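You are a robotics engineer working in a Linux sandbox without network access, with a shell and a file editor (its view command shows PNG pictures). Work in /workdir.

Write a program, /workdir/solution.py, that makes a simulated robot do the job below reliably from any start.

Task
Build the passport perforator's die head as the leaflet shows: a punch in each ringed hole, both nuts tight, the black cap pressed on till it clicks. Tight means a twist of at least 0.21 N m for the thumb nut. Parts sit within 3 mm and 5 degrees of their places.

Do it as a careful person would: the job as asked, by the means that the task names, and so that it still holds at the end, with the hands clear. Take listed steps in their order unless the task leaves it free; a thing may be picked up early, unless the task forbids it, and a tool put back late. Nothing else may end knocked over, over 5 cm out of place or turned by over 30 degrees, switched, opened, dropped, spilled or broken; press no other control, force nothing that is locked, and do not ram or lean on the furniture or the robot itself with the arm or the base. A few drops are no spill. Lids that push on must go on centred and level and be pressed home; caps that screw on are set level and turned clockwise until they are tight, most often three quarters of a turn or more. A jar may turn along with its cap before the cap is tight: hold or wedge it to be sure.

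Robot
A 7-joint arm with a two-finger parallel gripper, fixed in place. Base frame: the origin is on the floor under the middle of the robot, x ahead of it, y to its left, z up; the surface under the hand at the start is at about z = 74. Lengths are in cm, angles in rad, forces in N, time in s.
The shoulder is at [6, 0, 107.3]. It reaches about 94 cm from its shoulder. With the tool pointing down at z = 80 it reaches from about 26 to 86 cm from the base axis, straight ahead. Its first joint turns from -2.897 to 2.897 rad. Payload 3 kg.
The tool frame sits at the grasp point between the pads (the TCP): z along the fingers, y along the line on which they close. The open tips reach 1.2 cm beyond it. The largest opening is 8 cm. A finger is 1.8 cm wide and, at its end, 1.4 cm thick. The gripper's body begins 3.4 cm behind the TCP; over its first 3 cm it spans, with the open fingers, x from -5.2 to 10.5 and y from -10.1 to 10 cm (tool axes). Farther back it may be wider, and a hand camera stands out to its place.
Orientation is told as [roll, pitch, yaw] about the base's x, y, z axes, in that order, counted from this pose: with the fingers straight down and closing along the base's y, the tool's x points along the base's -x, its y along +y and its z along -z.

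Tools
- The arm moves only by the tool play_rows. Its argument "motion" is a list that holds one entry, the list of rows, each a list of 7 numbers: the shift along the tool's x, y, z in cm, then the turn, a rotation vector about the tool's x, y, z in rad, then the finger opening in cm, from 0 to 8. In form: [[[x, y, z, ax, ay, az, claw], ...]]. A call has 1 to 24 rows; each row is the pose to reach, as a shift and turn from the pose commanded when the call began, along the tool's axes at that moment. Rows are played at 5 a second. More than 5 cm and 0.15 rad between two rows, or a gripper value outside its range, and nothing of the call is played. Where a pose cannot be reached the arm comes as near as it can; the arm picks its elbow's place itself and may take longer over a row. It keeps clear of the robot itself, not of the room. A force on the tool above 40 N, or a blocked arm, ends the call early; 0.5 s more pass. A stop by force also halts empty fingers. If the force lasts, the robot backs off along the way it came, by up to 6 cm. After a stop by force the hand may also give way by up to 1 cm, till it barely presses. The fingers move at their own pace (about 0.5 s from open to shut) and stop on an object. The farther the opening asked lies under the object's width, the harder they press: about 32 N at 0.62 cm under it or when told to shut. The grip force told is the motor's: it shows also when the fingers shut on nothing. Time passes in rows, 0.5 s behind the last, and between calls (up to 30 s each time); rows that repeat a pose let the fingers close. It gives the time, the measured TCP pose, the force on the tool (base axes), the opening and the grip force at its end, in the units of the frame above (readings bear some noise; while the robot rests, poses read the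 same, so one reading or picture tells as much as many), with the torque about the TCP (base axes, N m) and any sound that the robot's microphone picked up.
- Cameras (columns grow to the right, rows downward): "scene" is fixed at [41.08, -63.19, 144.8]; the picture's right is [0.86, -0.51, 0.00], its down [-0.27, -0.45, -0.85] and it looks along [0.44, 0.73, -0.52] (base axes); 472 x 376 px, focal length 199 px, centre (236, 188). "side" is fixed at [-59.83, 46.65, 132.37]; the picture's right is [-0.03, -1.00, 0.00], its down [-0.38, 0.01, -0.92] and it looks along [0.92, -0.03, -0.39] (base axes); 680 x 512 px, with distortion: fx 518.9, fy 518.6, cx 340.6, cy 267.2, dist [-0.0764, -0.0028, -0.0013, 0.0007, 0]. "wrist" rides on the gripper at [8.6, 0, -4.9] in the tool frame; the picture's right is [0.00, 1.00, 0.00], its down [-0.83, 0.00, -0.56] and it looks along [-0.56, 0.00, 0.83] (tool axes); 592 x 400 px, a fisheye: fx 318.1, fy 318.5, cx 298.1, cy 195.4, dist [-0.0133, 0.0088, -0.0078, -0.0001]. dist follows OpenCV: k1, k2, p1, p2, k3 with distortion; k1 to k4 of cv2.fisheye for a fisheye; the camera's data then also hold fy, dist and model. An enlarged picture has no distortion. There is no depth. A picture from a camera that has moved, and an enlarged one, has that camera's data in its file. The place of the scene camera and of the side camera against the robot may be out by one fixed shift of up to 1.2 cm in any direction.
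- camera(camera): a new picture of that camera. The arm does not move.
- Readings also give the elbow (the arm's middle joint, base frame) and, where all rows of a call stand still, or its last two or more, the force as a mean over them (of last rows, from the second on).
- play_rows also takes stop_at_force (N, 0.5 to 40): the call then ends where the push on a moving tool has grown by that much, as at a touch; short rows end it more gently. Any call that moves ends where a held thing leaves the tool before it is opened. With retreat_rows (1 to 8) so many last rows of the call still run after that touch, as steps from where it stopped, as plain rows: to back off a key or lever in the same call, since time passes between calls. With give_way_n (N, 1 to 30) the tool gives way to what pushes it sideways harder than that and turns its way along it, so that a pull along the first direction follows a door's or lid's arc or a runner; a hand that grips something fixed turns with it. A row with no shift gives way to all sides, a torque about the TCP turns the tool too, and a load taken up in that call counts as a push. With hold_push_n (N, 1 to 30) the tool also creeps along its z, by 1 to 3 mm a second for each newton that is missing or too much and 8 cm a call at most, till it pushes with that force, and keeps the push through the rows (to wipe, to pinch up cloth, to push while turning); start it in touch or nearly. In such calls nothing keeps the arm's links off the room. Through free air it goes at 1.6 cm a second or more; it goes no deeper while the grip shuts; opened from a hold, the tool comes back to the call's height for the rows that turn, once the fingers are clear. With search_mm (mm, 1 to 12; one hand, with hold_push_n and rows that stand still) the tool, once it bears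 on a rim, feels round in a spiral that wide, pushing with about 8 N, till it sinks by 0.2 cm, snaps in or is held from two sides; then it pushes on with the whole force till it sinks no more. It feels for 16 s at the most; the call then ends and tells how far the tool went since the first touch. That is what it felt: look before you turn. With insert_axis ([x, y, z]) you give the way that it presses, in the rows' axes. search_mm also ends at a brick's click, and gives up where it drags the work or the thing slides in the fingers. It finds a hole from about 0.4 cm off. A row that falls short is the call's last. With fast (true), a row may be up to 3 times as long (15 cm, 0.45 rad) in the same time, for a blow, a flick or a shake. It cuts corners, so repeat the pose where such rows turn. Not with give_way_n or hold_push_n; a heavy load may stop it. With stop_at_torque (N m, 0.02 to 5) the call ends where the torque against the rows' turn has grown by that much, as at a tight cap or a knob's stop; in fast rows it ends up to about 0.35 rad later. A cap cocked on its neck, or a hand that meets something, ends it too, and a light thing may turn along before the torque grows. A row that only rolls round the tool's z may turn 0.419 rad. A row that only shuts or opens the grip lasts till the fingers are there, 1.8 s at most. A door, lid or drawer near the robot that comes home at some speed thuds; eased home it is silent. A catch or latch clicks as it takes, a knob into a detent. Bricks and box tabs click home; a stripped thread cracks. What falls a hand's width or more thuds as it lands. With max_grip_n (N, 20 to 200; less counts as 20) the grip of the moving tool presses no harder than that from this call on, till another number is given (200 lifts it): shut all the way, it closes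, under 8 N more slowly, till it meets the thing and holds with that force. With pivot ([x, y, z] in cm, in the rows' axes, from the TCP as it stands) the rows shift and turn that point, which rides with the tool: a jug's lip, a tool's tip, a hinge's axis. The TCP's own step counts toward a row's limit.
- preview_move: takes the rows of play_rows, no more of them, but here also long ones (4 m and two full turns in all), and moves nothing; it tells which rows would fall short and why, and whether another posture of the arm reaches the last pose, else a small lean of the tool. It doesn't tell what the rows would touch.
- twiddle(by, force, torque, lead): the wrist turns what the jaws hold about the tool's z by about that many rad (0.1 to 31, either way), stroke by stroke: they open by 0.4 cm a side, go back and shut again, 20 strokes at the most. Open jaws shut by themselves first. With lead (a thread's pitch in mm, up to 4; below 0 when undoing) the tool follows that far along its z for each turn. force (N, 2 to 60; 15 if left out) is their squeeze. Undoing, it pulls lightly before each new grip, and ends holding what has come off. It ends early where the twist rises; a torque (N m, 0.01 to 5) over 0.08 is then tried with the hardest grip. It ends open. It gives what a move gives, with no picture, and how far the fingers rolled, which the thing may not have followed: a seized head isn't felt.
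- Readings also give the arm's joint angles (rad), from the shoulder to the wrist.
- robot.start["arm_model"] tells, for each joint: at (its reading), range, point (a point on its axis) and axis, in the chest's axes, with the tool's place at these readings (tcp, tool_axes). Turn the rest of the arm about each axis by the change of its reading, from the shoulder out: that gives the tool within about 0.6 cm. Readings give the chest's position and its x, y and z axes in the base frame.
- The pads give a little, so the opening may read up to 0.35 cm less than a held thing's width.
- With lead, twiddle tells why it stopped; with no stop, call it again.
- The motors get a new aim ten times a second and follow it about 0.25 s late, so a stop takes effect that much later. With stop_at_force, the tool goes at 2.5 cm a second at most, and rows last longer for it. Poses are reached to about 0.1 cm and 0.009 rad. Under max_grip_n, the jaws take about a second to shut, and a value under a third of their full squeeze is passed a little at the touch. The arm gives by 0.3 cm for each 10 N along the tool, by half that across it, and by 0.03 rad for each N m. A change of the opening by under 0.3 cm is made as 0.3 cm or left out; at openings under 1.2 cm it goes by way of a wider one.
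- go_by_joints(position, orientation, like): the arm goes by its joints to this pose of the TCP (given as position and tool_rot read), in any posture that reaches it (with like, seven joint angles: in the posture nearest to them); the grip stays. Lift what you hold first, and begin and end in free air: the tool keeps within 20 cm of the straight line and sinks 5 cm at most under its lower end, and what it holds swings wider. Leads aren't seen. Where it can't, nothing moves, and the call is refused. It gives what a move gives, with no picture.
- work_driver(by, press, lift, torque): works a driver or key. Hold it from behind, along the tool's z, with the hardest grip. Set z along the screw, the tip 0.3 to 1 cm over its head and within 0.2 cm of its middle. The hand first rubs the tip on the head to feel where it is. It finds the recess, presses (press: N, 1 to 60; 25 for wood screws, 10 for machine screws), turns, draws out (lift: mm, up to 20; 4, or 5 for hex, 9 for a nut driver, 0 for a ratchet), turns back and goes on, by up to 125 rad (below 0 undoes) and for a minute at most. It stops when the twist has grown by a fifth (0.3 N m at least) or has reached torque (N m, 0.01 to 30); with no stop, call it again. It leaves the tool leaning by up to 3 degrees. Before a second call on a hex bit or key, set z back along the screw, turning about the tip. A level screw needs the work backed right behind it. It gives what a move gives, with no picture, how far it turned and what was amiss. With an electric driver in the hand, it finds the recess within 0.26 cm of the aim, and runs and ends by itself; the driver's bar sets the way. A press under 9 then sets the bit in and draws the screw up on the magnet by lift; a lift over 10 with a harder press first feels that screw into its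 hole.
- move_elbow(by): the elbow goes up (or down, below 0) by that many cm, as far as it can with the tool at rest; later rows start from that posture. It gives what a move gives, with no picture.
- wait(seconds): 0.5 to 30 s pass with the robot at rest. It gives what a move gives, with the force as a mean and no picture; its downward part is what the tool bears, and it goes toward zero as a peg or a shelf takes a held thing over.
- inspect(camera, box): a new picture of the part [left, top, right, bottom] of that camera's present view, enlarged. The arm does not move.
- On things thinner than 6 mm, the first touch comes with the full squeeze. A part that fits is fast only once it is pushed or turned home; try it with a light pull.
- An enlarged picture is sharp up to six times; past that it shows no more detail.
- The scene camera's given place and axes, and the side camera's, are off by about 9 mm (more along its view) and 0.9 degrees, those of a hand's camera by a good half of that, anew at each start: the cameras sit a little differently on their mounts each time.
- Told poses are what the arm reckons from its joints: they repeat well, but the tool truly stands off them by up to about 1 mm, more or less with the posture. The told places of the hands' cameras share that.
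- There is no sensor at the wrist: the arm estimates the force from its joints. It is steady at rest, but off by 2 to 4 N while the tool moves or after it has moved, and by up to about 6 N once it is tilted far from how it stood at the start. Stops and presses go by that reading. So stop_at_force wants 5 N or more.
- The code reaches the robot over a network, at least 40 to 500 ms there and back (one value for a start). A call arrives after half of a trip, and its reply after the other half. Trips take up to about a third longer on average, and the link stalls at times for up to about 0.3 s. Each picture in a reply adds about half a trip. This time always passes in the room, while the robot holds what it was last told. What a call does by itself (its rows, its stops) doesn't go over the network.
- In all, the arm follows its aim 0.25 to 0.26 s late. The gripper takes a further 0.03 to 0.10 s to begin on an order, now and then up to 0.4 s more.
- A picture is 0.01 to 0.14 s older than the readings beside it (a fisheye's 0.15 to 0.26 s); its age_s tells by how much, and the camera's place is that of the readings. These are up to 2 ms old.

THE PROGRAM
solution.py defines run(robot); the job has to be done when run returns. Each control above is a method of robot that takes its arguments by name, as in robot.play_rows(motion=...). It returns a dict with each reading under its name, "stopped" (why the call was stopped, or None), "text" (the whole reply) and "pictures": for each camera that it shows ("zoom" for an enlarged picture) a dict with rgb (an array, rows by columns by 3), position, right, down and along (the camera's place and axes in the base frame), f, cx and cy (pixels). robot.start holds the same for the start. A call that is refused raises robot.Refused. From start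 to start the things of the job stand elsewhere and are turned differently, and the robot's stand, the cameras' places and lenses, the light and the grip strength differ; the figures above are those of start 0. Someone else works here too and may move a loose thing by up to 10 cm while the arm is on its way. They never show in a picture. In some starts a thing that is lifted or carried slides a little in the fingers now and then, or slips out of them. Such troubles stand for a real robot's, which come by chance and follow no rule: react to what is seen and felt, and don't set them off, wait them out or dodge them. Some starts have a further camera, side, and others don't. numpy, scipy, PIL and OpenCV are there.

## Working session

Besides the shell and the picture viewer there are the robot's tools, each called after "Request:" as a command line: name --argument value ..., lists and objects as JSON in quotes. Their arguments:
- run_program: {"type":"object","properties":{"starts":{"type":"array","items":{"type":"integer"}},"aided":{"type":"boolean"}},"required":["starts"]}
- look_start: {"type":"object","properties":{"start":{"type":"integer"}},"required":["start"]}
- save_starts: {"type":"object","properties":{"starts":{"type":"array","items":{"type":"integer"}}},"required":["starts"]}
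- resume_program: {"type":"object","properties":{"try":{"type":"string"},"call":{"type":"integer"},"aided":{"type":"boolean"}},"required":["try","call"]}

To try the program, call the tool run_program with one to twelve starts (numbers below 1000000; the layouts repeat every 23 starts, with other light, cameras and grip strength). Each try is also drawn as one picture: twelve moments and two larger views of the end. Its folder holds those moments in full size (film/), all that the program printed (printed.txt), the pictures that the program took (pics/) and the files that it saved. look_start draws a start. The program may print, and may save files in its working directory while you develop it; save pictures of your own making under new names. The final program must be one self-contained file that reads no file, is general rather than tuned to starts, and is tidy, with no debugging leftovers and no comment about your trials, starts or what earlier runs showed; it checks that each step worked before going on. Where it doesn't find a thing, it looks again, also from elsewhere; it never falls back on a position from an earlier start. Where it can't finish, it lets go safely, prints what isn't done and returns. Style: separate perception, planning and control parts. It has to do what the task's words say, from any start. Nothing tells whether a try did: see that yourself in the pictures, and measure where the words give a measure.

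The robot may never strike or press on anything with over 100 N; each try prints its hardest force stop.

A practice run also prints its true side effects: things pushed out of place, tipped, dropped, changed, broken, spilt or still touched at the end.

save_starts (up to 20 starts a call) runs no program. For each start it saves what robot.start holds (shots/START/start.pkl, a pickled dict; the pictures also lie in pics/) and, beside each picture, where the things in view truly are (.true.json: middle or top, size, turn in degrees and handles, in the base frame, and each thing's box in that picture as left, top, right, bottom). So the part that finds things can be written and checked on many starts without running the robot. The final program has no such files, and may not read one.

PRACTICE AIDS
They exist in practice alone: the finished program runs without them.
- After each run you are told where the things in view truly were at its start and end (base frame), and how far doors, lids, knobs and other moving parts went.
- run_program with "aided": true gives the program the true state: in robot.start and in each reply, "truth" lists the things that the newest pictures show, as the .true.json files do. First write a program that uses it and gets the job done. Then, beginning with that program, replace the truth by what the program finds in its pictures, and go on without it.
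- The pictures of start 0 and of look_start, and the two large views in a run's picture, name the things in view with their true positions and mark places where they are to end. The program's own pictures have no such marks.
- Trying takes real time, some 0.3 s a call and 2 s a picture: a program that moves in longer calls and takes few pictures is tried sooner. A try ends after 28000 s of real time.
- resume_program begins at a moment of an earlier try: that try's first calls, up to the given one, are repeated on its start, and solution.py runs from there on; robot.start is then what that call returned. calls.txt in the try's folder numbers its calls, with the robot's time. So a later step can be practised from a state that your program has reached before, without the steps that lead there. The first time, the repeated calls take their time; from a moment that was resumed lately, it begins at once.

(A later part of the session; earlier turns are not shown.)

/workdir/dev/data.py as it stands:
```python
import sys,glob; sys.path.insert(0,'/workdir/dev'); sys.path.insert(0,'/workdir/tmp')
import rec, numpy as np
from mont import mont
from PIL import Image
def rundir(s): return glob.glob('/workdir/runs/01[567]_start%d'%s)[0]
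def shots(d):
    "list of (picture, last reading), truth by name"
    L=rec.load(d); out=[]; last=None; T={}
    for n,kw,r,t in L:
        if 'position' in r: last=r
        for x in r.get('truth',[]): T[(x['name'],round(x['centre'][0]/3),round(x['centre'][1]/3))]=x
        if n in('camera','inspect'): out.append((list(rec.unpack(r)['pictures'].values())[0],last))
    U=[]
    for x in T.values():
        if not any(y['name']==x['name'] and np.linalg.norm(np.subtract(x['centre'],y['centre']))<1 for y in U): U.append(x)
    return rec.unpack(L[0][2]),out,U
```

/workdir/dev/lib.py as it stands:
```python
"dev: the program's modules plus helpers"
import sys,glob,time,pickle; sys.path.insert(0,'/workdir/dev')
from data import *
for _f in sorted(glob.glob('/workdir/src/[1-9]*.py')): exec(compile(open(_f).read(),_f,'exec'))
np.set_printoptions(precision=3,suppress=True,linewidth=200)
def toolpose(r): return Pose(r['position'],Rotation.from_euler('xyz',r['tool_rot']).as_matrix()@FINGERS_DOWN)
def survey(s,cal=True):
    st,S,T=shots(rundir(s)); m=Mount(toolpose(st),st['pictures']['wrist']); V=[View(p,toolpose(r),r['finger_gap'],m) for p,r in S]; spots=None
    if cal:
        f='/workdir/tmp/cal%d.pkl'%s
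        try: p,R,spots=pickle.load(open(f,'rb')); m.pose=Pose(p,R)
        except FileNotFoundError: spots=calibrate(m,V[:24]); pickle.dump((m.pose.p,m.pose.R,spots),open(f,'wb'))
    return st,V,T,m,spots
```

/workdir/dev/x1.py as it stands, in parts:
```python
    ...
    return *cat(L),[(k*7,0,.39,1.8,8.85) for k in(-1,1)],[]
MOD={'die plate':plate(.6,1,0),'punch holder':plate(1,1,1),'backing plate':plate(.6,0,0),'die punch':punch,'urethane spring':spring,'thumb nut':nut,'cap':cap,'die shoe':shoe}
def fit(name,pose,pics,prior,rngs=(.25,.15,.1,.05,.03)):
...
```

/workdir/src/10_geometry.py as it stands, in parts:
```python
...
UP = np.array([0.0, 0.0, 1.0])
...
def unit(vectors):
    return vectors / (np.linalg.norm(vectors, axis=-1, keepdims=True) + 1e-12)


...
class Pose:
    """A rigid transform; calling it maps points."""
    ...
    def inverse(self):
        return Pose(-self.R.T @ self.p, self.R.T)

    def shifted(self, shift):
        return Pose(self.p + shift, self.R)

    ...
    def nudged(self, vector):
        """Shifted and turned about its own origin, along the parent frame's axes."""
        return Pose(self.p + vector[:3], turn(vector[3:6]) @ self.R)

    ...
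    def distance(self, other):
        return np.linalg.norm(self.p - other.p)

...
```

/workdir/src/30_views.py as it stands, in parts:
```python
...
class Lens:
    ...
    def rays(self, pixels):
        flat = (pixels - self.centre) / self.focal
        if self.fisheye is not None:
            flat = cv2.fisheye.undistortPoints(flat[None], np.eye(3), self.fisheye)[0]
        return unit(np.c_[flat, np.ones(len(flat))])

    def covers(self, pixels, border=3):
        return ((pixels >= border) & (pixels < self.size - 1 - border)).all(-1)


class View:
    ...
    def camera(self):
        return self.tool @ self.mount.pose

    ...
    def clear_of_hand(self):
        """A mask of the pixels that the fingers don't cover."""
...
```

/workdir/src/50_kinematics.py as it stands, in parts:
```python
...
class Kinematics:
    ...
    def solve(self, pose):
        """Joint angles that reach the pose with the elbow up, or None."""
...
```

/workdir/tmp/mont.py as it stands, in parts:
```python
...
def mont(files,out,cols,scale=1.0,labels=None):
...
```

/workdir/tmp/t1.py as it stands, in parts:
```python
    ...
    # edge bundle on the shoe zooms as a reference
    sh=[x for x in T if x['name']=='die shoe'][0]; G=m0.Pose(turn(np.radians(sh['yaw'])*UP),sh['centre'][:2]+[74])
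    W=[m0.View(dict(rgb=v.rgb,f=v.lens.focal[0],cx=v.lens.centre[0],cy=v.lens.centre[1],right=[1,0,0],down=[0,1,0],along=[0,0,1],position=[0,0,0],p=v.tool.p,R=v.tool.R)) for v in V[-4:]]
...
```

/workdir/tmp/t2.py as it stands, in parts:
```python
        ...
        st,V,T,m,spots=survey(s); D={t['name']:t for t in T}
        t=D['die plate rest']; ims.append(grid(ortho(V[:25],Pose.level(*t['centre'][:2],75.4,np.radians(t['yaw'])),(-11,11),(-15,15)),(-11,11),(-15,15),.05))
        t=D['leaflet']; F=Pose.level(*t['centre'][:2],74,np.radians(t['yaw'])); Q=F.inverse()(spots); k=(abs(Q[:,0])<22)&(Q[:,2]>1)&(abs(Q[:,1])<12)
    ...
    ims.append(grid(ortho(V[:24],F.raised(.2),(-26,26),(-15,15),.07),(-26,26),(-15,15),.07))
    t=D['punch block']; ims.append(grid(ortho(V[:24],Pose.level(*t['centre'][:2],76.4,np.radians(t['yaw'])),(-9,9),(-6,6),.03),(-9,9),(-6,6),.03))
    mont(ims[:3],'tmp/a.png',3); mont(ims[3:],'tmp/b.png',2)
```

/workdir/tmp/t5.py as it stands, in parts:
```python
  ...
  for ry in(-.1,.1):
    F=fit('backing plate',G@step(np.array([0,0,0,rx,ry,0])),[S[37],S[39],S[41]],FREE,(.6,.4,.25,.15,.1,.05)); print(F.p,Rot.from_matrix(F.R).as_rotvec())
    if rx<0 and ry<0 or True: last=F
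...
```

View /workdir/tmp/a.png

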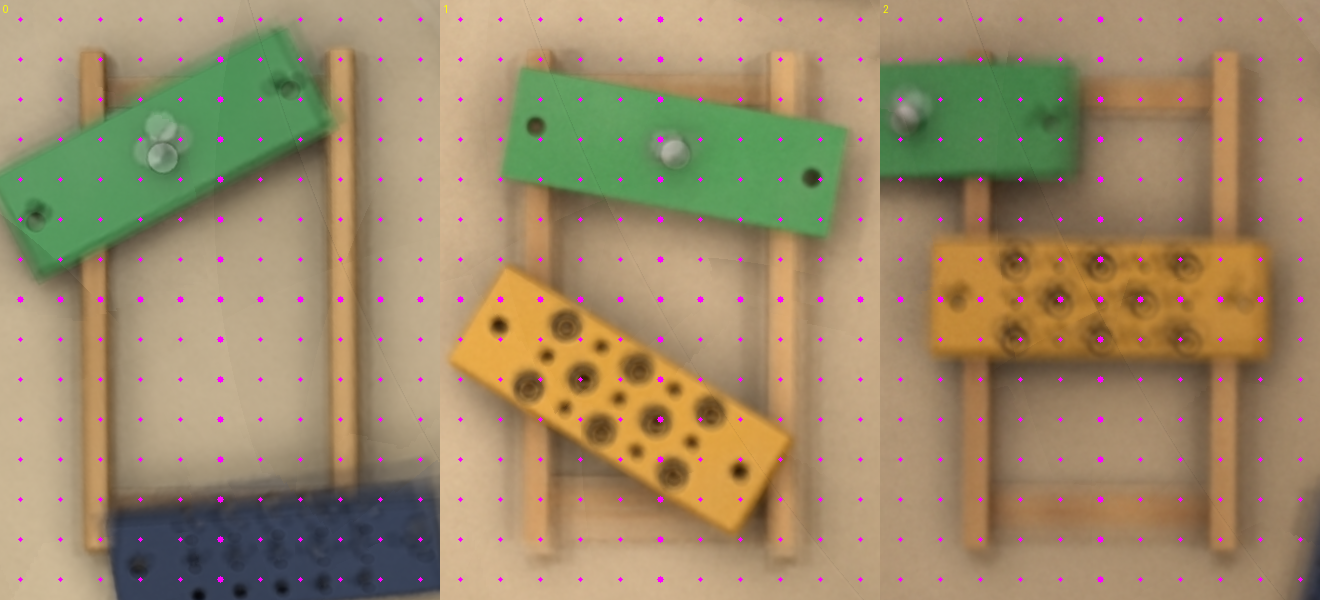

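View /workdir/tmp/b.png

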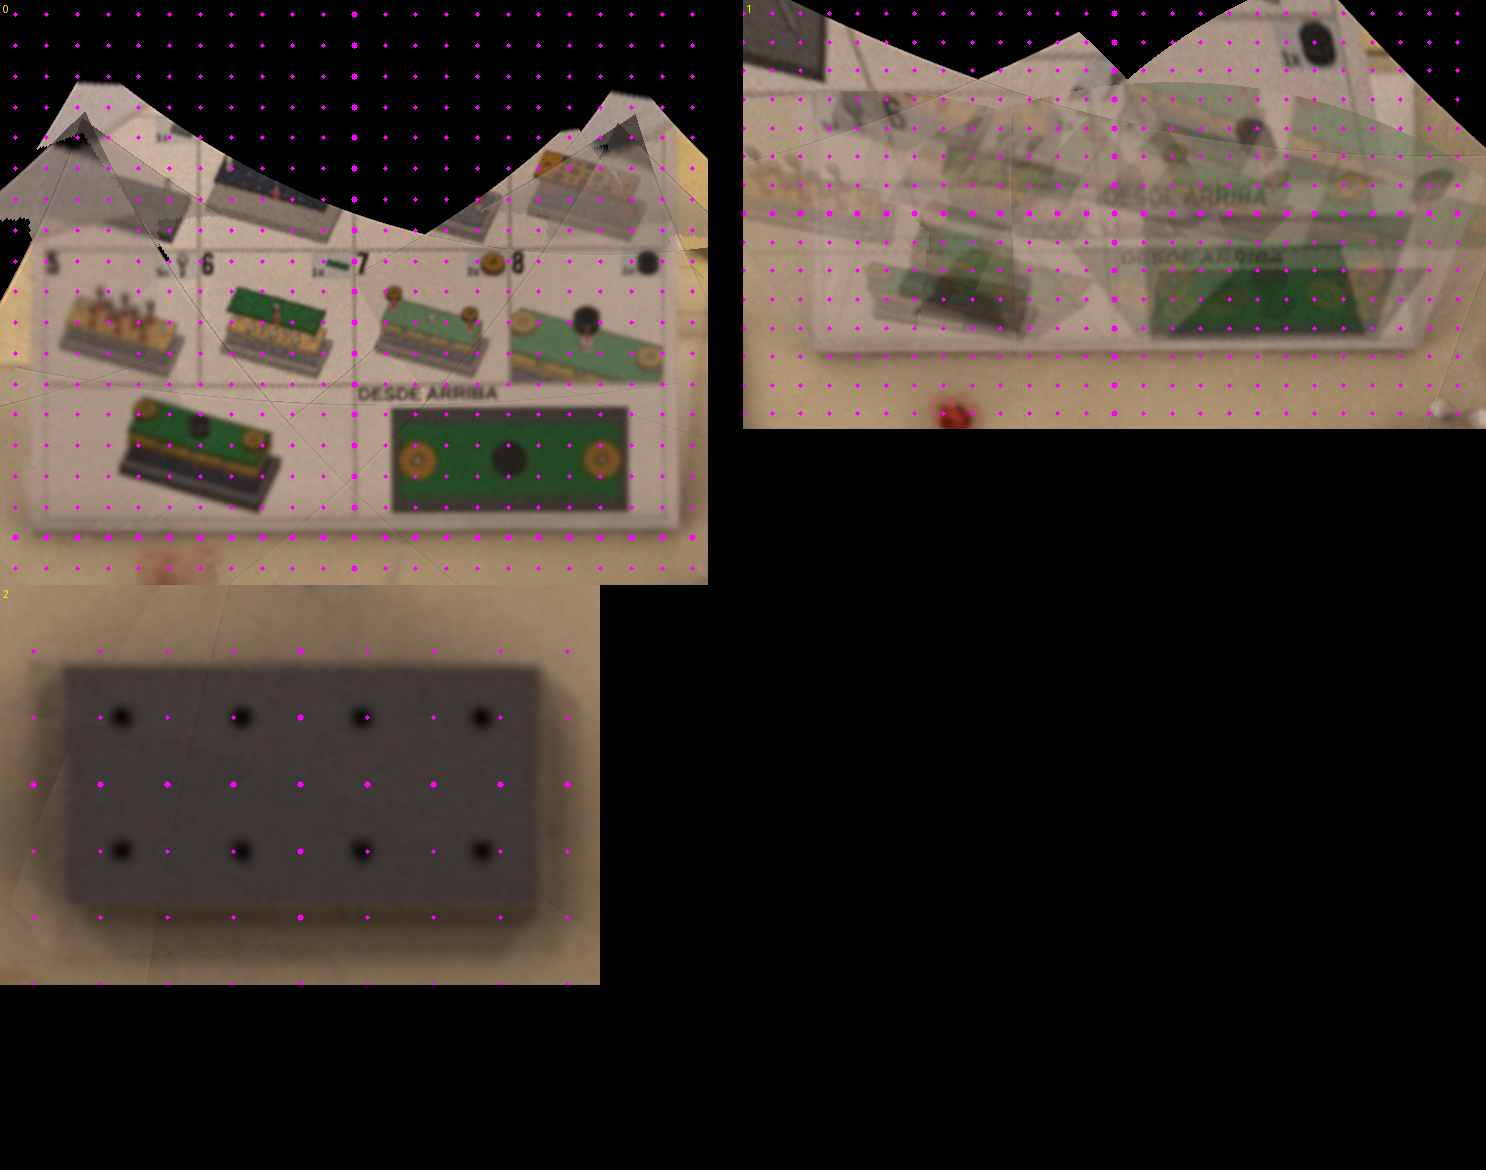

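```bash
cd /workdir && cat > src/20_parts.py <<'EOF'
# =====================================================================================
# The parts and the hand: solids for planning, edges for seeing
# =====================================================================================

TABLE = 74.0


def crossing(points, rays, axis, low, high):
    """Where rays enter and leave the layer between two values of one coordinate."""
    slope = np.where(abs(rays[:, axis]) < 1e-9, 1e-9, rays[:, axis])
    a, b = (low - points[:, axis]) / slope, (high - points[:, axis]) / slope
    return np.minimum(a, b), np.maximum(a, b)


class Box:
    """A solid with faces along the axes."""

    def __init__(self, xs, ys, zs):
        self.low, self.high = np.sort([xs, ys, zs], axis=1).T.astype(float)

    def grown(self, margin):
        return Box(*np.c_[self.low - margin, self.high + margin])

    def corners(self):
        return np.array(list(itertools.product(*zip(self.low, self.high))))

    def surface(self, spacing):
        ticks = [np.linspace(a, b, int((b - a) / spacing) + 2) for a, b in zip(self.low, self.high)]
        grid = np.stack(np.meshgrid(*ticks), -1).reshape(-1, 3)
        return grid[((grid == self.low) | (grid == self.high)).any(1)]

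    def blocks(self, points, rays, margin):
        layers = np.array([crossing(points, rays, k, self.low[k] - margin, self.high[k] + margin) for k in range(3)])
        return np.maximum(layers[:, 0].max(0), 0) < np.minimum(layers[:, 1].min(0), 1)

    def silhouette(self, eye):
        return []


class Cylinder:
    """An upright solid cylinder."""

    def __init__(self, radius, bottom, top, x=0.0, y=0.0):
        self.radius, self.bottom, self.top, self.centre = radius, bottom, top, np.array([x, y])

    def surface(self, spacing):
        rings = [(self.radius, z) for z in np.linspace(self.bottom, self.top, int((self.top - self.bottom) / spacing) + 2)]
        rings += [(r, z) for r in np.arange(0, self.radius, spacing) for z in (self.bottom, self.top)]
        return np.vstack([circle(r, z, *self.centre, count=int(9 * r / spacing) + 2)[0] for r, z in rings])

    def blocks(self, points, rays, margin):
        enter, leave = crossing(points, rays, 2, self.bottom - margin, self.top + margin)
        off, flat = points[:, :2] - self.centre, rays[:, :2]
        a, b = (flat * flat).sum(1) + 1e-12, (off * flat).sum(1)
        root = np.sqrt(np.maximum(b * b - a * ((off * off).sum(1) - (self.radius + margin) ** 2), 0))
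        return np.maximum(np.maximum(enter, (-b - root) / a), 0) < np.minimum(np.minimum(leave, (root - b) / a), 1)

    def silhouette(self, eye):
        off = eye[:2] - self.centre
        side = np.arccos(min(1, self.radius / (np.linalg.norm(off) + 1e-9)))
        lines = []
        for angle in np.arctan2(off[1], off[0]) + np.array([-side, side]):
            x, y = self.centre + self.radius * np.array([np.cos(angle), np.sin(angle)])
            lines.append(line((x, y, self.bottom), (x, y, self.top), 0.16))
        return lines


def circle(radius, z, x=0.0, y=0.0, count=None):
    """Points on a level circle, and its direction at each."""
    angles = np.linspace(0, 2 * np.pi, count or int(8 + 24 * radius), endpoint=False)
    cos, sin = np.cos(angles), np.sin(angles)
    return np.c_[x + radius * cos, y + radius * sin, z + 0 * cos], np.c_[-sin, cos, 0 * cos]


def line(start, end, spacing=0.4):
    """Points on a line, and its direction at each."""
    start, span = np.array(start, float), np.subtract(end, start)
    count = int(np.linalg.norm(span) / spacing) + 1
    return start + span * (np.arange(count)[:, None] + 0.5) / count, np.tile(unit(span), (count, 1))


def rectangle(half_x, half_y, z, x=0.0, y=0.0):
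    corners = [(x + i * half_x, y + j * half_y, z) for i, j in ((1, 1), (-1, 1), (-1, -1), (1, -1))]
    return [line(corners[k - 1], corners[k]) for k in range(4)]


def joined(curves):
    return np.vstack([points for points, _ in curves]), np.vstack([ways for _, ways in curves])


class Shape:
    """A kind of thing, with its origin in the middle of its underside.

    `top` are the edges that show from above, `edges` the further ones; `paint` tells how well
    colours suit it, as a number from 0 to 1.
    """

    def __init__(self, name, solids, top=(), edges=(), paint=None, spacing=0.4, count=1):
        self.name, self.solids, self.paint, self.count = name, solids, paint, count
        self.top, self.edges = list(top), list(top) + list(edges)
        self.cloud = np.vstack([solid.surface(spacing) for solid in solids])
        self.bounds = Box(*np.c_[self.cloud.min(0), self.cloud.max(0)])
        self.height = self.bounds.high[2]
        self.radius = np.linalg.norm(self.cloud[:, :2], axis=1).max()
        self.round = all(isinstance(solid, Cylinder) for solid in solids)

    def blocks(self, points, eye, margin):
        return np.any([solid.blocks(points, eye - points, margin) for solid in self.solids], axis=0)

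    def outline(self, eye):
        """The edge points that show from an eye, and the edges' directions."""
        points, ways = joined(self.edges + [curve for solid in self.solids for curve in solid.silhouette(eye)])
        seen = ~self.blocks(points, eye, -0.012)
        return points[seen], ways[seen]


@dataclass(eq=False)
class Thing:
    shape: Shape
    pose: Pose

    @property
    def middle(self):
        return self.pose(UP * self.shape.height / 2)

    def cloud(self):
        return self.pose(self.shape.cloud)

    def hides(self, points, eye, margin=-0.012):
        back = self.pose.inverse()
        return self.shape.blocks(back(points), back(eye), margin)


def ramp(value, low, high):
    return np.clip((value - low) / (high - low), 0, 1)


def tinted(strong, weak, low, high):
    """A paint in which one colour channel outweighs another by a ratio."""
    return lambda rgb: ramp((rgb[..., strong] + 8.0) / (rgb[..., weak] + 8.0), low, high)


def dark(rgb):
    return ramp(rgb.max(-1), 150, 110) * ramp(np.ptp(rgb, axis=-1), 50, 30)


POSTS = (-7.0, 7.0)
POST_TOP = 9.0
PLATE_LENGTH, PLATE_WIDTH = 16.6, 5.6
HOLES = [(2.1 * i, 1.8 * j) for i in range(-2, 3) for j in (-1, 0, 1)]
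RINGED_HOLES = HOLES[::2]


def plate(name, thickness, paint, top=(), edges=(), solids=()):
    half_x, half_y = PLATE_LENGTH / 2, PLATE_WIDTH / 2
    top = [*rectangle(half_x, half_y, thickness), *(circle(0.445, thickness, x) for x in POSTS), *top]
    body = Box((-half_x, half_x), (-half_y, half_y), (0, thickness))
    return Shape(name, [body, *solids], top, [*rectangle(half_x, half_y, 0), *edges], paint)


SHOE = Shape("die shoe",
             [Box((-8.97, 8.97), (-3.97, 3.97), (0, 1.8)), *(Cylinder(0.39, 1.8, 8.85, x) for x in POSTS)],
             rectangle(8.97, 3.97, 1.8),
             [*rectangle(8.97, 3.97, 0), *(circle(r, z, x) for x in POSTS for r, z in ((0.39, 1.8), (0.39, 8.85), (0.3, POST_TOP)))])
DIE_PLATE = plate("die plate", 0.6, tinted(2, 0, 0.95, 1.2), [circle(0.325, 0.6, *hole) for hole in HOLES])
HOLDER = plate("punch holder", 1.0, tinted(0, 2, 1.7, 2.2),
               [circle(0.754 if hole in RINGED_HOLES else 0.325, 1.0, *hole) for hole in HOLES],
               [circle(r, 1.0, *hole) for hole in RINGED_HOLES for r in (0.325, 0.462)])
BACKING_PLATE = plate("backing plate", 0.6, tinted(1, 0, 1.05, 1.35), edges=[circle(0.8, 0.6), circle(0.8, 1.55), circle(0.65, 1.7)],
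                      solids=[Cylinder(0.8, 0.6, 1.55)])
SPRING = Shape("spring", [Cylinder(1.0, 0, 2.5)], [circle(1.0, 2.5), circle(0.45, 2.5)], [circle(1.0, 0)],
               tinted(0, 1, 1.4, 1.9), count=2)
PUNCH = Shape("punch", [Cylinder(0.3, 0, 2.8), Cylinder(0.64, 2.8, 3.8)], [circle(0.62, 3.8)], [circle(0.64, 2.8)], count=8)
NUT = Shape("thumb nut", [Cylinder(0.8, 0, 0.5), Cylinder(1.39, 0.5, 1.5)], [circle(1.39, 1.5), circle(0.425, 1.5)],
            [circle(1.39, 0.5)], tinted(0, 2, 1.5, 2.0), count=2)
CAP = Shape("cap", [Cylinder(1.4, 0, 1.6), Cylinder(0.6, 1.6, 1.9)], [circle(1.4, 1.6)], [circle(1.4, 0)], dark)

BLOCK = Shape("punch block", [Box((-7.2, 7.2), (-3.6, 3.6), (0, 2.4))],
              [*rectangle(7.2, 3.6, 2.4), *(circle(0.33, 2.4, x, y) for x in (-5.4, -1.8, 1.8, 5.4) for y in (-2, 2))],
              rectangle(7.2, 3.6, 0), dark, 0.6)
REST = Shape("plate rest",
             [*(Box((x - 0.6, x + 0.6), (-12.5, 12.5), (0, 1.4)) for x in (-6.2, 6.2)),
              *(Box((-5.6, 5.6), (y - 0.8, y + 0.8), (0, 0.6)) for y in (-10.5, 10.5))],
             [*rectangle(0.6, 12.5, 1.4, -6.2), *rectangle(0.6, 12.5, 1.4, 6.2)],
             [*rectangle(5.6, 0.8, 0.6, 0, -10.5), *rectangle(5.6, 0.8, 0.6, 0, 10.5)])
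LEAFLET_LEAN = np.radians(30)
LEAFLET = Shape("leaflet", [Box((-21, 21), (0, 0.4), (0.5, 30.5))], [],
                [line((-21, 0, 0.5), (21, 0, 0.5), 1), *(line((x, 0, 0.5), (x, 0, 24), 0.5) for x in (-21, 21))], spacing=1.2)

PLATES = (DIE_PLATE, HOLDER, BACKING_PLATE)
SMALL_PARTS = (SPRING, NUT, CAP, PUNCH)


def finger_boxes(gap):
    """The fingers in the tool's frame at an opening; the tips come first."""
    steps = [(0.9, 0.0, 1.45, -0.6, 1.2), (1.0, 0.3, 2.0, -1.4, -0.6), (1.1, 0.3, 2.8, -3.4, -1.4)]
    return [Box((-half, half), (side * (gap / 2 + inner), side * (gap / 2 + outer)), (top, bottom))
            for half, inner, outer, top, bottom in steps for side in (-1, 1)]


HAND_BOXES = [Box((-2.2, 2.2), (-10.2, 10.2), (-5.2, -3.4)), Box((-3.3, 3.3), (-10.4, 10.4), (-10.6, -5.2)),
              Box((-5.3, -3.0), (-3.5, 3.5), (-10.6, -5.6)), Box((7.2, 11.4), (-2.2, 2.2), (-9.2, -4.4)),
              Box((3.0, 10.0), (-2.0, 2.0), (-12.0, -7.0)), Box((-5.5, 5.5), (-5.5, 5.5), (-27.0, -10.6))]


EOF
sed -i 's/^RINGED_HOLES = .*/RINGED_HOLES = [(2.1 * i, 1.8 * j) for i in range(-2, 3) for j in (-1, 0, 1) if (i + j) % 2]/' src/20_parts.py
cat > src/35_fit.py <<'EOF'
def edge_field(rgb):
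    """For each pixel, how clearly an edge runs there: the doubled angle's cosine and sine."""
    smooth = cv2.GaussianBlur(rgb.astype(np.float32), (0, 0), 0.7)
    dx, dy = (cv2.Sobel(smooth, -1, *order, scale=1 / 8) for order in ((1, 0), (0, 1)))
    total = np.ones((1, 3), np.float32)
    xx, yy, xy = (cv2.transform(product, total) for product in (dx * dx, dy * dy, dx * dy))
    level = 2 * cv2.GaussianBlur(xx + yy, (0, 0), 2.0) + 12.0
    return cv2.merge([(xx - yy) / level, 2 * xy / level])


def sample(image, pixels, method=cv2.INTER_LINEAR):
    """The image's values at a table of pixels."""
    return cv2.remap(image, pixels.astype(np.float32), None, method)


class Sighting:
    """A thing's edges as one view would show them, less what the hand and other things hide."""

    def __init__(self, view, shape, pose, others):
        self.view, self.pose = view, pose
        eye = view.camera.p
        points, ways = shape.outline(pose.inverse()(eye))
        world = pose(points)
        seen = view.lens.covers(view.pixels(world)) & ~hidden_by_hand(world, view.tool, view.gap, view.mount)
        for other in others:
            if other.pose.distance(pose) < other.shape.radius + shape.radius + 12:
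                seen &= ~other.hides(world, eye)
        self.share = seen.mean()
        self.points = points[seen]
        self.pixels = view.pixels(world[seen])
        self.along = unit(view.pixels(pose(self.points + 0.01 * ways[seen])) - self.pixels)
        self.across = np.c_[-self.along[:, 1], self.along[:, 0]]
        self.scale = view.lens.focal[0] / np.linalg.norm(pose(UP * shape.height / 2) - eye)

    def agreement(self, shifts, turns, blur):
        """For each nudge of the pose, the summed edge response; edges are smeared by blur (cm)."""
        back = self.view.camera.inverse()
        arms = (self.points @ self.pose.R.T) @ (back.R @ turns).transpose(0, 2, 1)
        pixels = self.view.lens.pixels(arms + back(self.pose.p + shifts)[:, None])
        low = np.clip(self.pixels.min(0) - 4 * blur * self.scale - 12, 0, None).astype(int)
        high = (self.pixels.max(0) + 4 * blur * self.scale + 12).astype(int)
        shrink = max(1, int(blur * self.scale / 1.5))
        crop = self.view.rgb[low[1]:high[1], low[0]:high[0]]
        crop = cv2.resize(crop, None, fx=1 / shrink, fy=1 / shrink, interpolation=cv2.INTER_AREA)
        smear = max(0.5, blur * self.scale / shrink)
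        field_ = cv2.GaussianBlur(edge_field(crop), (0, 0), smear) * np.hypot(1, smear / 0.9)
        found = sample(field_, (pixels - low + 0.5) / shrink - 0.5)
        x, y = self.across.T
        return np.minimum(found[..., 0] * (x * x - y * y) + found[..., 1] * (2 * x * y), 1).sum(1)

    def nearest_edges(self, reach):
        """For each point, whether the picture has an edge within reach (cm), and its pixel."""
        span = max(2.5, reach * self.scale)
        steps = np.arange(-np.ceil(span) - 3, np.ceil(span) + 3.1, 0.5)
        across = self.pixels[:, None] + steps[:, None] * self.across[:, None]
        profile = sum(sample(self.view.rgb, across + k * self.along[:, None], cv2.INTER_CUBIC).astype(np.float32)
                      for k in (-1.5, -0.5, 0.5, 1.5)) / 4
        slope = np.linalg.norm(gaussian_filter1d(profile, 1.9, axis=1, order=1), axis=2) * 2
        before, here, after = slope[:, :-2], slope[:, 1:-1], slope[:, 2:]
        merit = ((here >= before) & (here > after) & (here > 2)) * np.sqrt(here) * np.exp(-1.4 * (steps[1:-1] / span) ** 2)
        best = np.arange(len(merit)), merit.argmax(1)
        bend = np.minimum(before[best] - 2 * here[best] + after[best], -1e-6)
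        offsets = steps[1:-1][best[1]] + 0.25 * (before[best] - after[best]) / bend
        return merit[best] > 0, self.pixels + offsets[:, None] * self.across


def hidden_by_hand(points, tool, gap, mount):
    local = tool.inverse()(points)
    boxes = finger_boxes(gap) + HAND_BOXES[:1]
    return np.any([box.blocks(local, mount.pose.p - local, -0.03) for box in boxes], axis=0)


class Matcher:
    """Fits a shape to views. A doubt is six spreads: shifts and turns along the given axes."""

    def __init__(self, shape, views, others=(), axes=np.eye(3)):
        self.shape, self.views, self.others = shape, views, others
        self.axes = np.kron(np.eye(2), axes)

    def sightings(self, pose):
        middle = pose(UP * self.shape.height / 2)
        near = [view for view in self.views
                if view.lens.covers(view.pixels(middle), -self.shape.radius * view.lens.focal[0] / view.camera.distance(pose))]
        found = [Sighting(view, self.shape, pose, self.others) for view in near]
        found = sorted((s for s in found if len(s.points) > 7), key=lambda s: -s.scale * s.share)
        return found[:7]

    def support(self, pose):
        """How much of the outline the views bear out, from about 0 to 1."""
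        sightings = self.sightings(pose)
        total = sum(s.agreement(np.zeros((1, 3)), np.eye(3)[None], 0.03)[0] for s in sightings)
        return total / (sum(len(s.points) for s in sightings) + 5)

    def paint(self, pose):
        """How well the colour of the thing's upper face suits it."""
        if self.shape.paint is None:
            return 1.0
        points = joined(self.shape.top[:4 if not self.shape.round else 1])[0]
        points = pose(points * [0.85, 0.85, 1])
        colours = [sample(s.view.rgb, s.view.pixels(points)[None])[0] for s in self.sightings(pose)]
        return float(np.mean(self.shape.paint(np.vstack(colours).astype(float)))) if colours else 0.0

    def search(self, pose, doubt, tries=400):
        """The best pose within a few doubts: rounds of ever closer random nudges."""
        random = np.random.default_rng(0)
        doubt = np.array(doubt, float)
        lever = max(self.shape.radius, self.shape.height / 2)
        size = max(doubt[:3].max(), lever * doubt[3:].max() / 2)
        best, share = np.zeros((1, 6)), 1.0
        while share * size > 0.05:
            centre = pose.nudged(self.axes @ best[0])
            sightings = self.sightings(centre)
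            nudges = np.vstack([best, best[np.arange(tries) % len(best)] + random.normal(size=(tries, 6)) * doubt * share])
            nudges = np.clip(nudges, -3 * doubt, 3 * doubt)
            relative = (nudges - best[0]) @ self.axes.T
            turns = Rotation.from_rotvec(relative[:, 3:]).as_matrix()
            score = sum((s.agreement(relative[:, :3], turns, 0.45 * share * size + 0.03) for s in sightings), np.zeros(len(nudges)))
            best = nudges[np.argsort(-score, kind="stable")[:12]]
            share *= 0.62
        return pose.nudged(self.axes @ best[0])

    def refine(self, pose, doubt, reaches=(0.15, 0.08, 0.04)):
        """The pose that lays the outline on the nearest edges."""
        basis = self.axes * np.array(doubt, float)
        nudge = np.zeros(6)
        for reach in reaches:
            matches = [(s, *s.nearest_edges(reach)) for s in self.sightings(pose.nudged(basis @ nudge))]
            if not matches:
                break

            def misses(amounts):
                moved = pose.nudged(basis @ amounts)
                return np.concatenate([((s.view.pixels(moved(s.points)) - edges) * s.across).sum(1)[found]
                                       / (0.3 + 0.25 * reach * s.scale) for s, found, edges in matches])

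            miss = misses(nudge)
            slopes = np.array([(misses(nudge + 1e-3 * axis) - miss) / 1e-3 for axis in np.eye(6)]).T
            step = np.zeros(6)
            for _ in range(4):
                weighted = slopes.T * (0.25 / (1 + (miss + slopes @ step) ** 2))
                step = -np.linalg.solve(weighted @ slopes + np.eye(6), weighted @ miss + nudge)
            nudge += step
        return pose.nudged(basis @ nudge)

    def fit(self, pose, doubt):
        """The fitted pose and its support."""
        pose = self.refine(self.search(pose, doubt), doubt)
        return pose, self.support(pose)


EOF
cat > src/40_detect.py <<'EOF'
class Overview:
    """The views laid over each other on level planes: edges at a plane's height coincide."""

    CELL = 0.2
    HEIGHTS = (0.7, 1.6, 2.45, 3.7)

    def __init__(self, views, low, high):
        self.origin = np.array(low, float)
        self.size = tuple(int(n) for n in (np.array(high) - low) / self.CELL)
        self.edges = np.zeros((len(self.HEIGHTS), *self.size[::-1], 3), np.float32)
        self.colour = np.zeros((*self.size[::-1], 4), np.float32)
        for view in views:
            self.add(view)
        self.coverage = self.colour[..., 3]
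        self.colour = self.colour[..., :3] / (self.coverage[..., None] + 1e-3)
        self.edges = self.edges[..., :2] / (self.edges[..., 2:] + 0.6)

    def add(self, view):
        foot, above = view.camera.p[:2], view.camera.p[2] - TABLE
        half = 300
        cell = 1.15 * above / half
        offsets = np.stack(np.meshgrid(*[np.arange(-half, half + 1, 10) * cell] * 2), -1)
        coarse = view.pixels(np.dstack([foot + offsets, np.full(offsets.shape[:2], TABLE)]))
        grid = np.stack(np.meshgrid(*[np.arange(2 * half + 1, dtype=np.float32) / 10] * 2), -1)
        pixels = sample(coarse.astype(np.float32), grid)
        plan = sample(view.rgb, pixels, cv2.INTER_CUBIC)
        weight = cv2.erode(sample(view.clear_of_hand(), pixels, cv2.INTER_NEAREST), np.ones((9, 9), np.uint8))
        weight = weight * ramp(np.hypot(*(grid * 10 - half).T), half, 0.6 * half).astype(np.float32)
        edges = cv2.GaussianBlur(np.dstack([edge_field(plan) * weight[..., None], weight]), (0, 0), 0.7)

        def laid(image, height):
            zoom = cell * (1 - height / above) / self.CELL
            shift = (foot - self.origin) / self.CELL - zoom * half
            return cv2.warpAffine(image, np.c_[zoom * np.eye(2), shift], self.size)

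        for plane, height in zip(self.edges, self.HEIGHTS):
            plane += laid(edges, height)
        self.colour += laid(np.dstack([plan * weight[..., None], weight]), 1.2)

    def response(self, curves, pose, coarseness):
        """At each cell, how well the curves' edges show, turned as in the pose and set there."""
        points, ways = joined(curves)
        points, ways = pose(points), unit((ways @ pose.R.T)[:, :2])
        half = int(abs(points[:, :2]).max() / (self.CELL * coarseness)) + 2
        kernels = np.zeros((2, 2 * half + 1, 2 * half + 1), np.float32)
        cells = points[:, :2] / (self.CELL * coarseness) + half
        for corner in itertools.product((0, 1), repeat=2):
            near = np.floor(cells).astype(int) + corner
            share = (1 - abs(cells - near)).prod(1) / len(points)
            np.add.at(kernels[0], tuple(near.T[::-1]), share * (ways[:, 1] ** 2 - ways[:, 0] ** 2))
            np.add.at(kernels[1], tuple(near.T[::-1]), share * -2 * ways[:, 0] * ways[:, 1])
        plane = shrunk(self.edges[np.argmin(abs(np.array(self.HEIGHTS) - points[:, 2].mean()))], coarseness)
        return sum(cv2.filter2D(plane[..., k], -1, kernels[k]) for k in (0, 1)) * coarseness

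    def painted(self, shape, pose, coarseness):
        """At each cell, how well the colour suits the shape, turned as in the pose and set there."""
        outline = pose(shape.cloud)[:, :2] * 0.85 / (self.CELL * coarseness)
        half = int(abs(outline).max()) + 1
        kernel = np.zeros((2 * half + 1,) * 2, np.float32)
        cv2.fillConvexPoly(kernel, cv2.convexHull(np.rint(outline + half).astype(np.int32)), 1)
        return cv2.filter2D(shape.paint(shrunk(self.colour, coarseness)).astype(np.float32), -1, kernel / kernel.sum())

    def candidates(self, shape, postures, count, taken):
        """The likeliest poses of a shape in any of the postures, away from things already found."""
        coarseness = 1 if shape.radius < 3 else 2
        best, choice = -1, 0
        for k, (pose, curves) in enumerate(postures):
            score = self.response(curves, pose, coarseness)
            if shape.paint:
                score *= 0.15 + 0.85 * self.painted(shape, pose, coarseness)
            choice, best = np.where(score > best, k, choice), np.maximum(score, best)
        best *= shrunk(1 - self.footprints(taken), coarseness)
        rows, columns = np.nonzero((best == maximum_filter(best, 7)) & (best > 0.02))
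        order = np.argsort(-best[rows, columns])[:count]
        places = self.origin + (np.c_[columns, rows][order] * coarseness + (coarseness - 1) / 2) * self.CELL
        return [postures[k][0].shifted((*place, TABLE)) for k, place in zip(choice[rows, columns][order], places)]

    def footprints(self, things):
        mask = np.zeros(self.size[::-1], np.float32)
        for thing in things:
            cells = np.rint((thing.cloud()[:, :2] - self.origin) / self.CELL).astype(np.int32)
            cv2.fillConvexPoly(mask, cv2.convexHull(cells), 1)
        return mask


def shrunk(image, factor):
    return image if factor == 1 else cv2.resize(image, None, fx=1 / factor, fy=1 / factor, interpolation=cv2.INTER_AREA)


EOF
cat > tmp/t3.py <<'EOF'
import sys; sys.path.insert(0,'/workdir/dev')
from lib import *
NAME={'die shoe':SHOE,'die plate':DIE_PLATE,'punch holder':HOLDER,'backing plate':BACKING_PLATE,'die punch':PUNCH,'urethane spring':SPRING,'thumb nut':NUT,'strike cap':CAP,'punch block':BLOCK,'die plate rest':REST}
if __name__=='__main__':
    s=int(sys.argv[1]); st,V,T,m,spots=survey(s); t=time.time()
    O=Overview(V[:24],(-25,-65),(105,100)); print(time.time()-t)
    e=np.hypot(O.edges[...,0],O.edges[...,1]); ims=[Image.fromarray(O.colour.astype('u1')[::-1])]+[Image.fromarray(np.clip(e[k]*400,0,255).astype('u1')[::-1]) for k in(1,3)]
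    mont([i.crop((60,20,650,560)) for i in ims],'tmp/a.png',3,.9)
    for sh in SMALL_PARTS+(SHOE,BLOCK,REST)+PLATES:
        t=time.time()
        P=[(Pose.level(0,0,z,y),sh.top) for y in(np.arange(0,np.pi,np.pi/45) if not sh.round else[0]) for z in((0,.8,1.4) if sh in PLATES else(0,))]
        C=O.candidates(sh,P,sh.count+3,[]); t1=time.time()-t; M=Matcher(sh,V[:24]); out=[]
        for c in C:
            d=(.15,.15,.03,0,0,0) if sh.round else (.4,.4,.5,.12,.12,.05) if sh in PLATES else (.3,.3,.05,0,0,.03)
            p,sup=M.fit(c,d); mid=p(UP*(4.5 if sh is SHOE else sh.height/2))
            e=min([np.linalg.norm(mid-x['centre']) for x in T if NAME.get(x['name']) is sh]+[99])
            out.append('%.2f/%.1f(%.2f)'%(sup,M.paint(p),e))
        print(sh.name,'%.1f %.1f s'%(t1,time.time()-t-t1),*out)
EOF
python tmp/t3.py 3
```

```text
1.1853218078613281
spring 0.1 0.6 s 0.81/1.0(0.25) 0.79/1.0(0.28) 0.13/0.0(27.13) 0.15/0.0(32.72) 0.24/0.0(14.07)
thumb nut 0.1 0.7 s 0.77/1.0(0.26) 0.78/1.0(0.29) 0.26/0.6(16.67) 0.26/1.0(19.38) 0.25/0.6(14.02)
cap 0.1 0.5 s 0.78/1.0(0.27) 0.21/0.9(66.10) 0.17/1.0(26.02) 0.19/1.0(25.94)
punch 0.0 1.1 s 0.15/1.0(45.66) 0.43/1.0(0.16) 0.51/1.0(0.18) 0.50/1.0(0.20) 0.54/1.0(0.18) 0.12/1.0(18.91) 0.51/1.0(0.18) 0.49/1.0(0.14) 0.09/1.0(7.63) 0.48/1.0(0.16) 0.52/1.0(0.16)
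die shoe 0.5 1.6 s 0.57/1.0(0.30) 0.13/1.0(27.35) 0.13/1.0(29.77) 0.20/1.0(31.98)
punch block 1.3 1.1 s 0.83/1.0(0.28) 0.19/0.6(53.10) 0.18/0.6(55.11) 0.21/0.7(21.35)
plate rest 0.5 1.4 s 0.46/1.0(0.34) 0.20/1.0(31.45) 0.16/1.0(33.53) 0.16/1.0(39.33)
die plate 2.3 1.8 s 0.74/1.0(0.30) 0.50/0.8(2.07) 0.36/0.5(20.68) 0.58/0.0(17.49)
punch holder 2.3 3.0 s 0.61/0.9(0.31) 0.30/0.7(4.27) 0.30/0.8(2.12) 0.31/0.7(4.26)
backing plate 2.2 1.3 s 0.71/0.9(0.28) 0.33/0.3(45.83) 0.57/0.3(20.79) 0.52/0.0(30.07)
```

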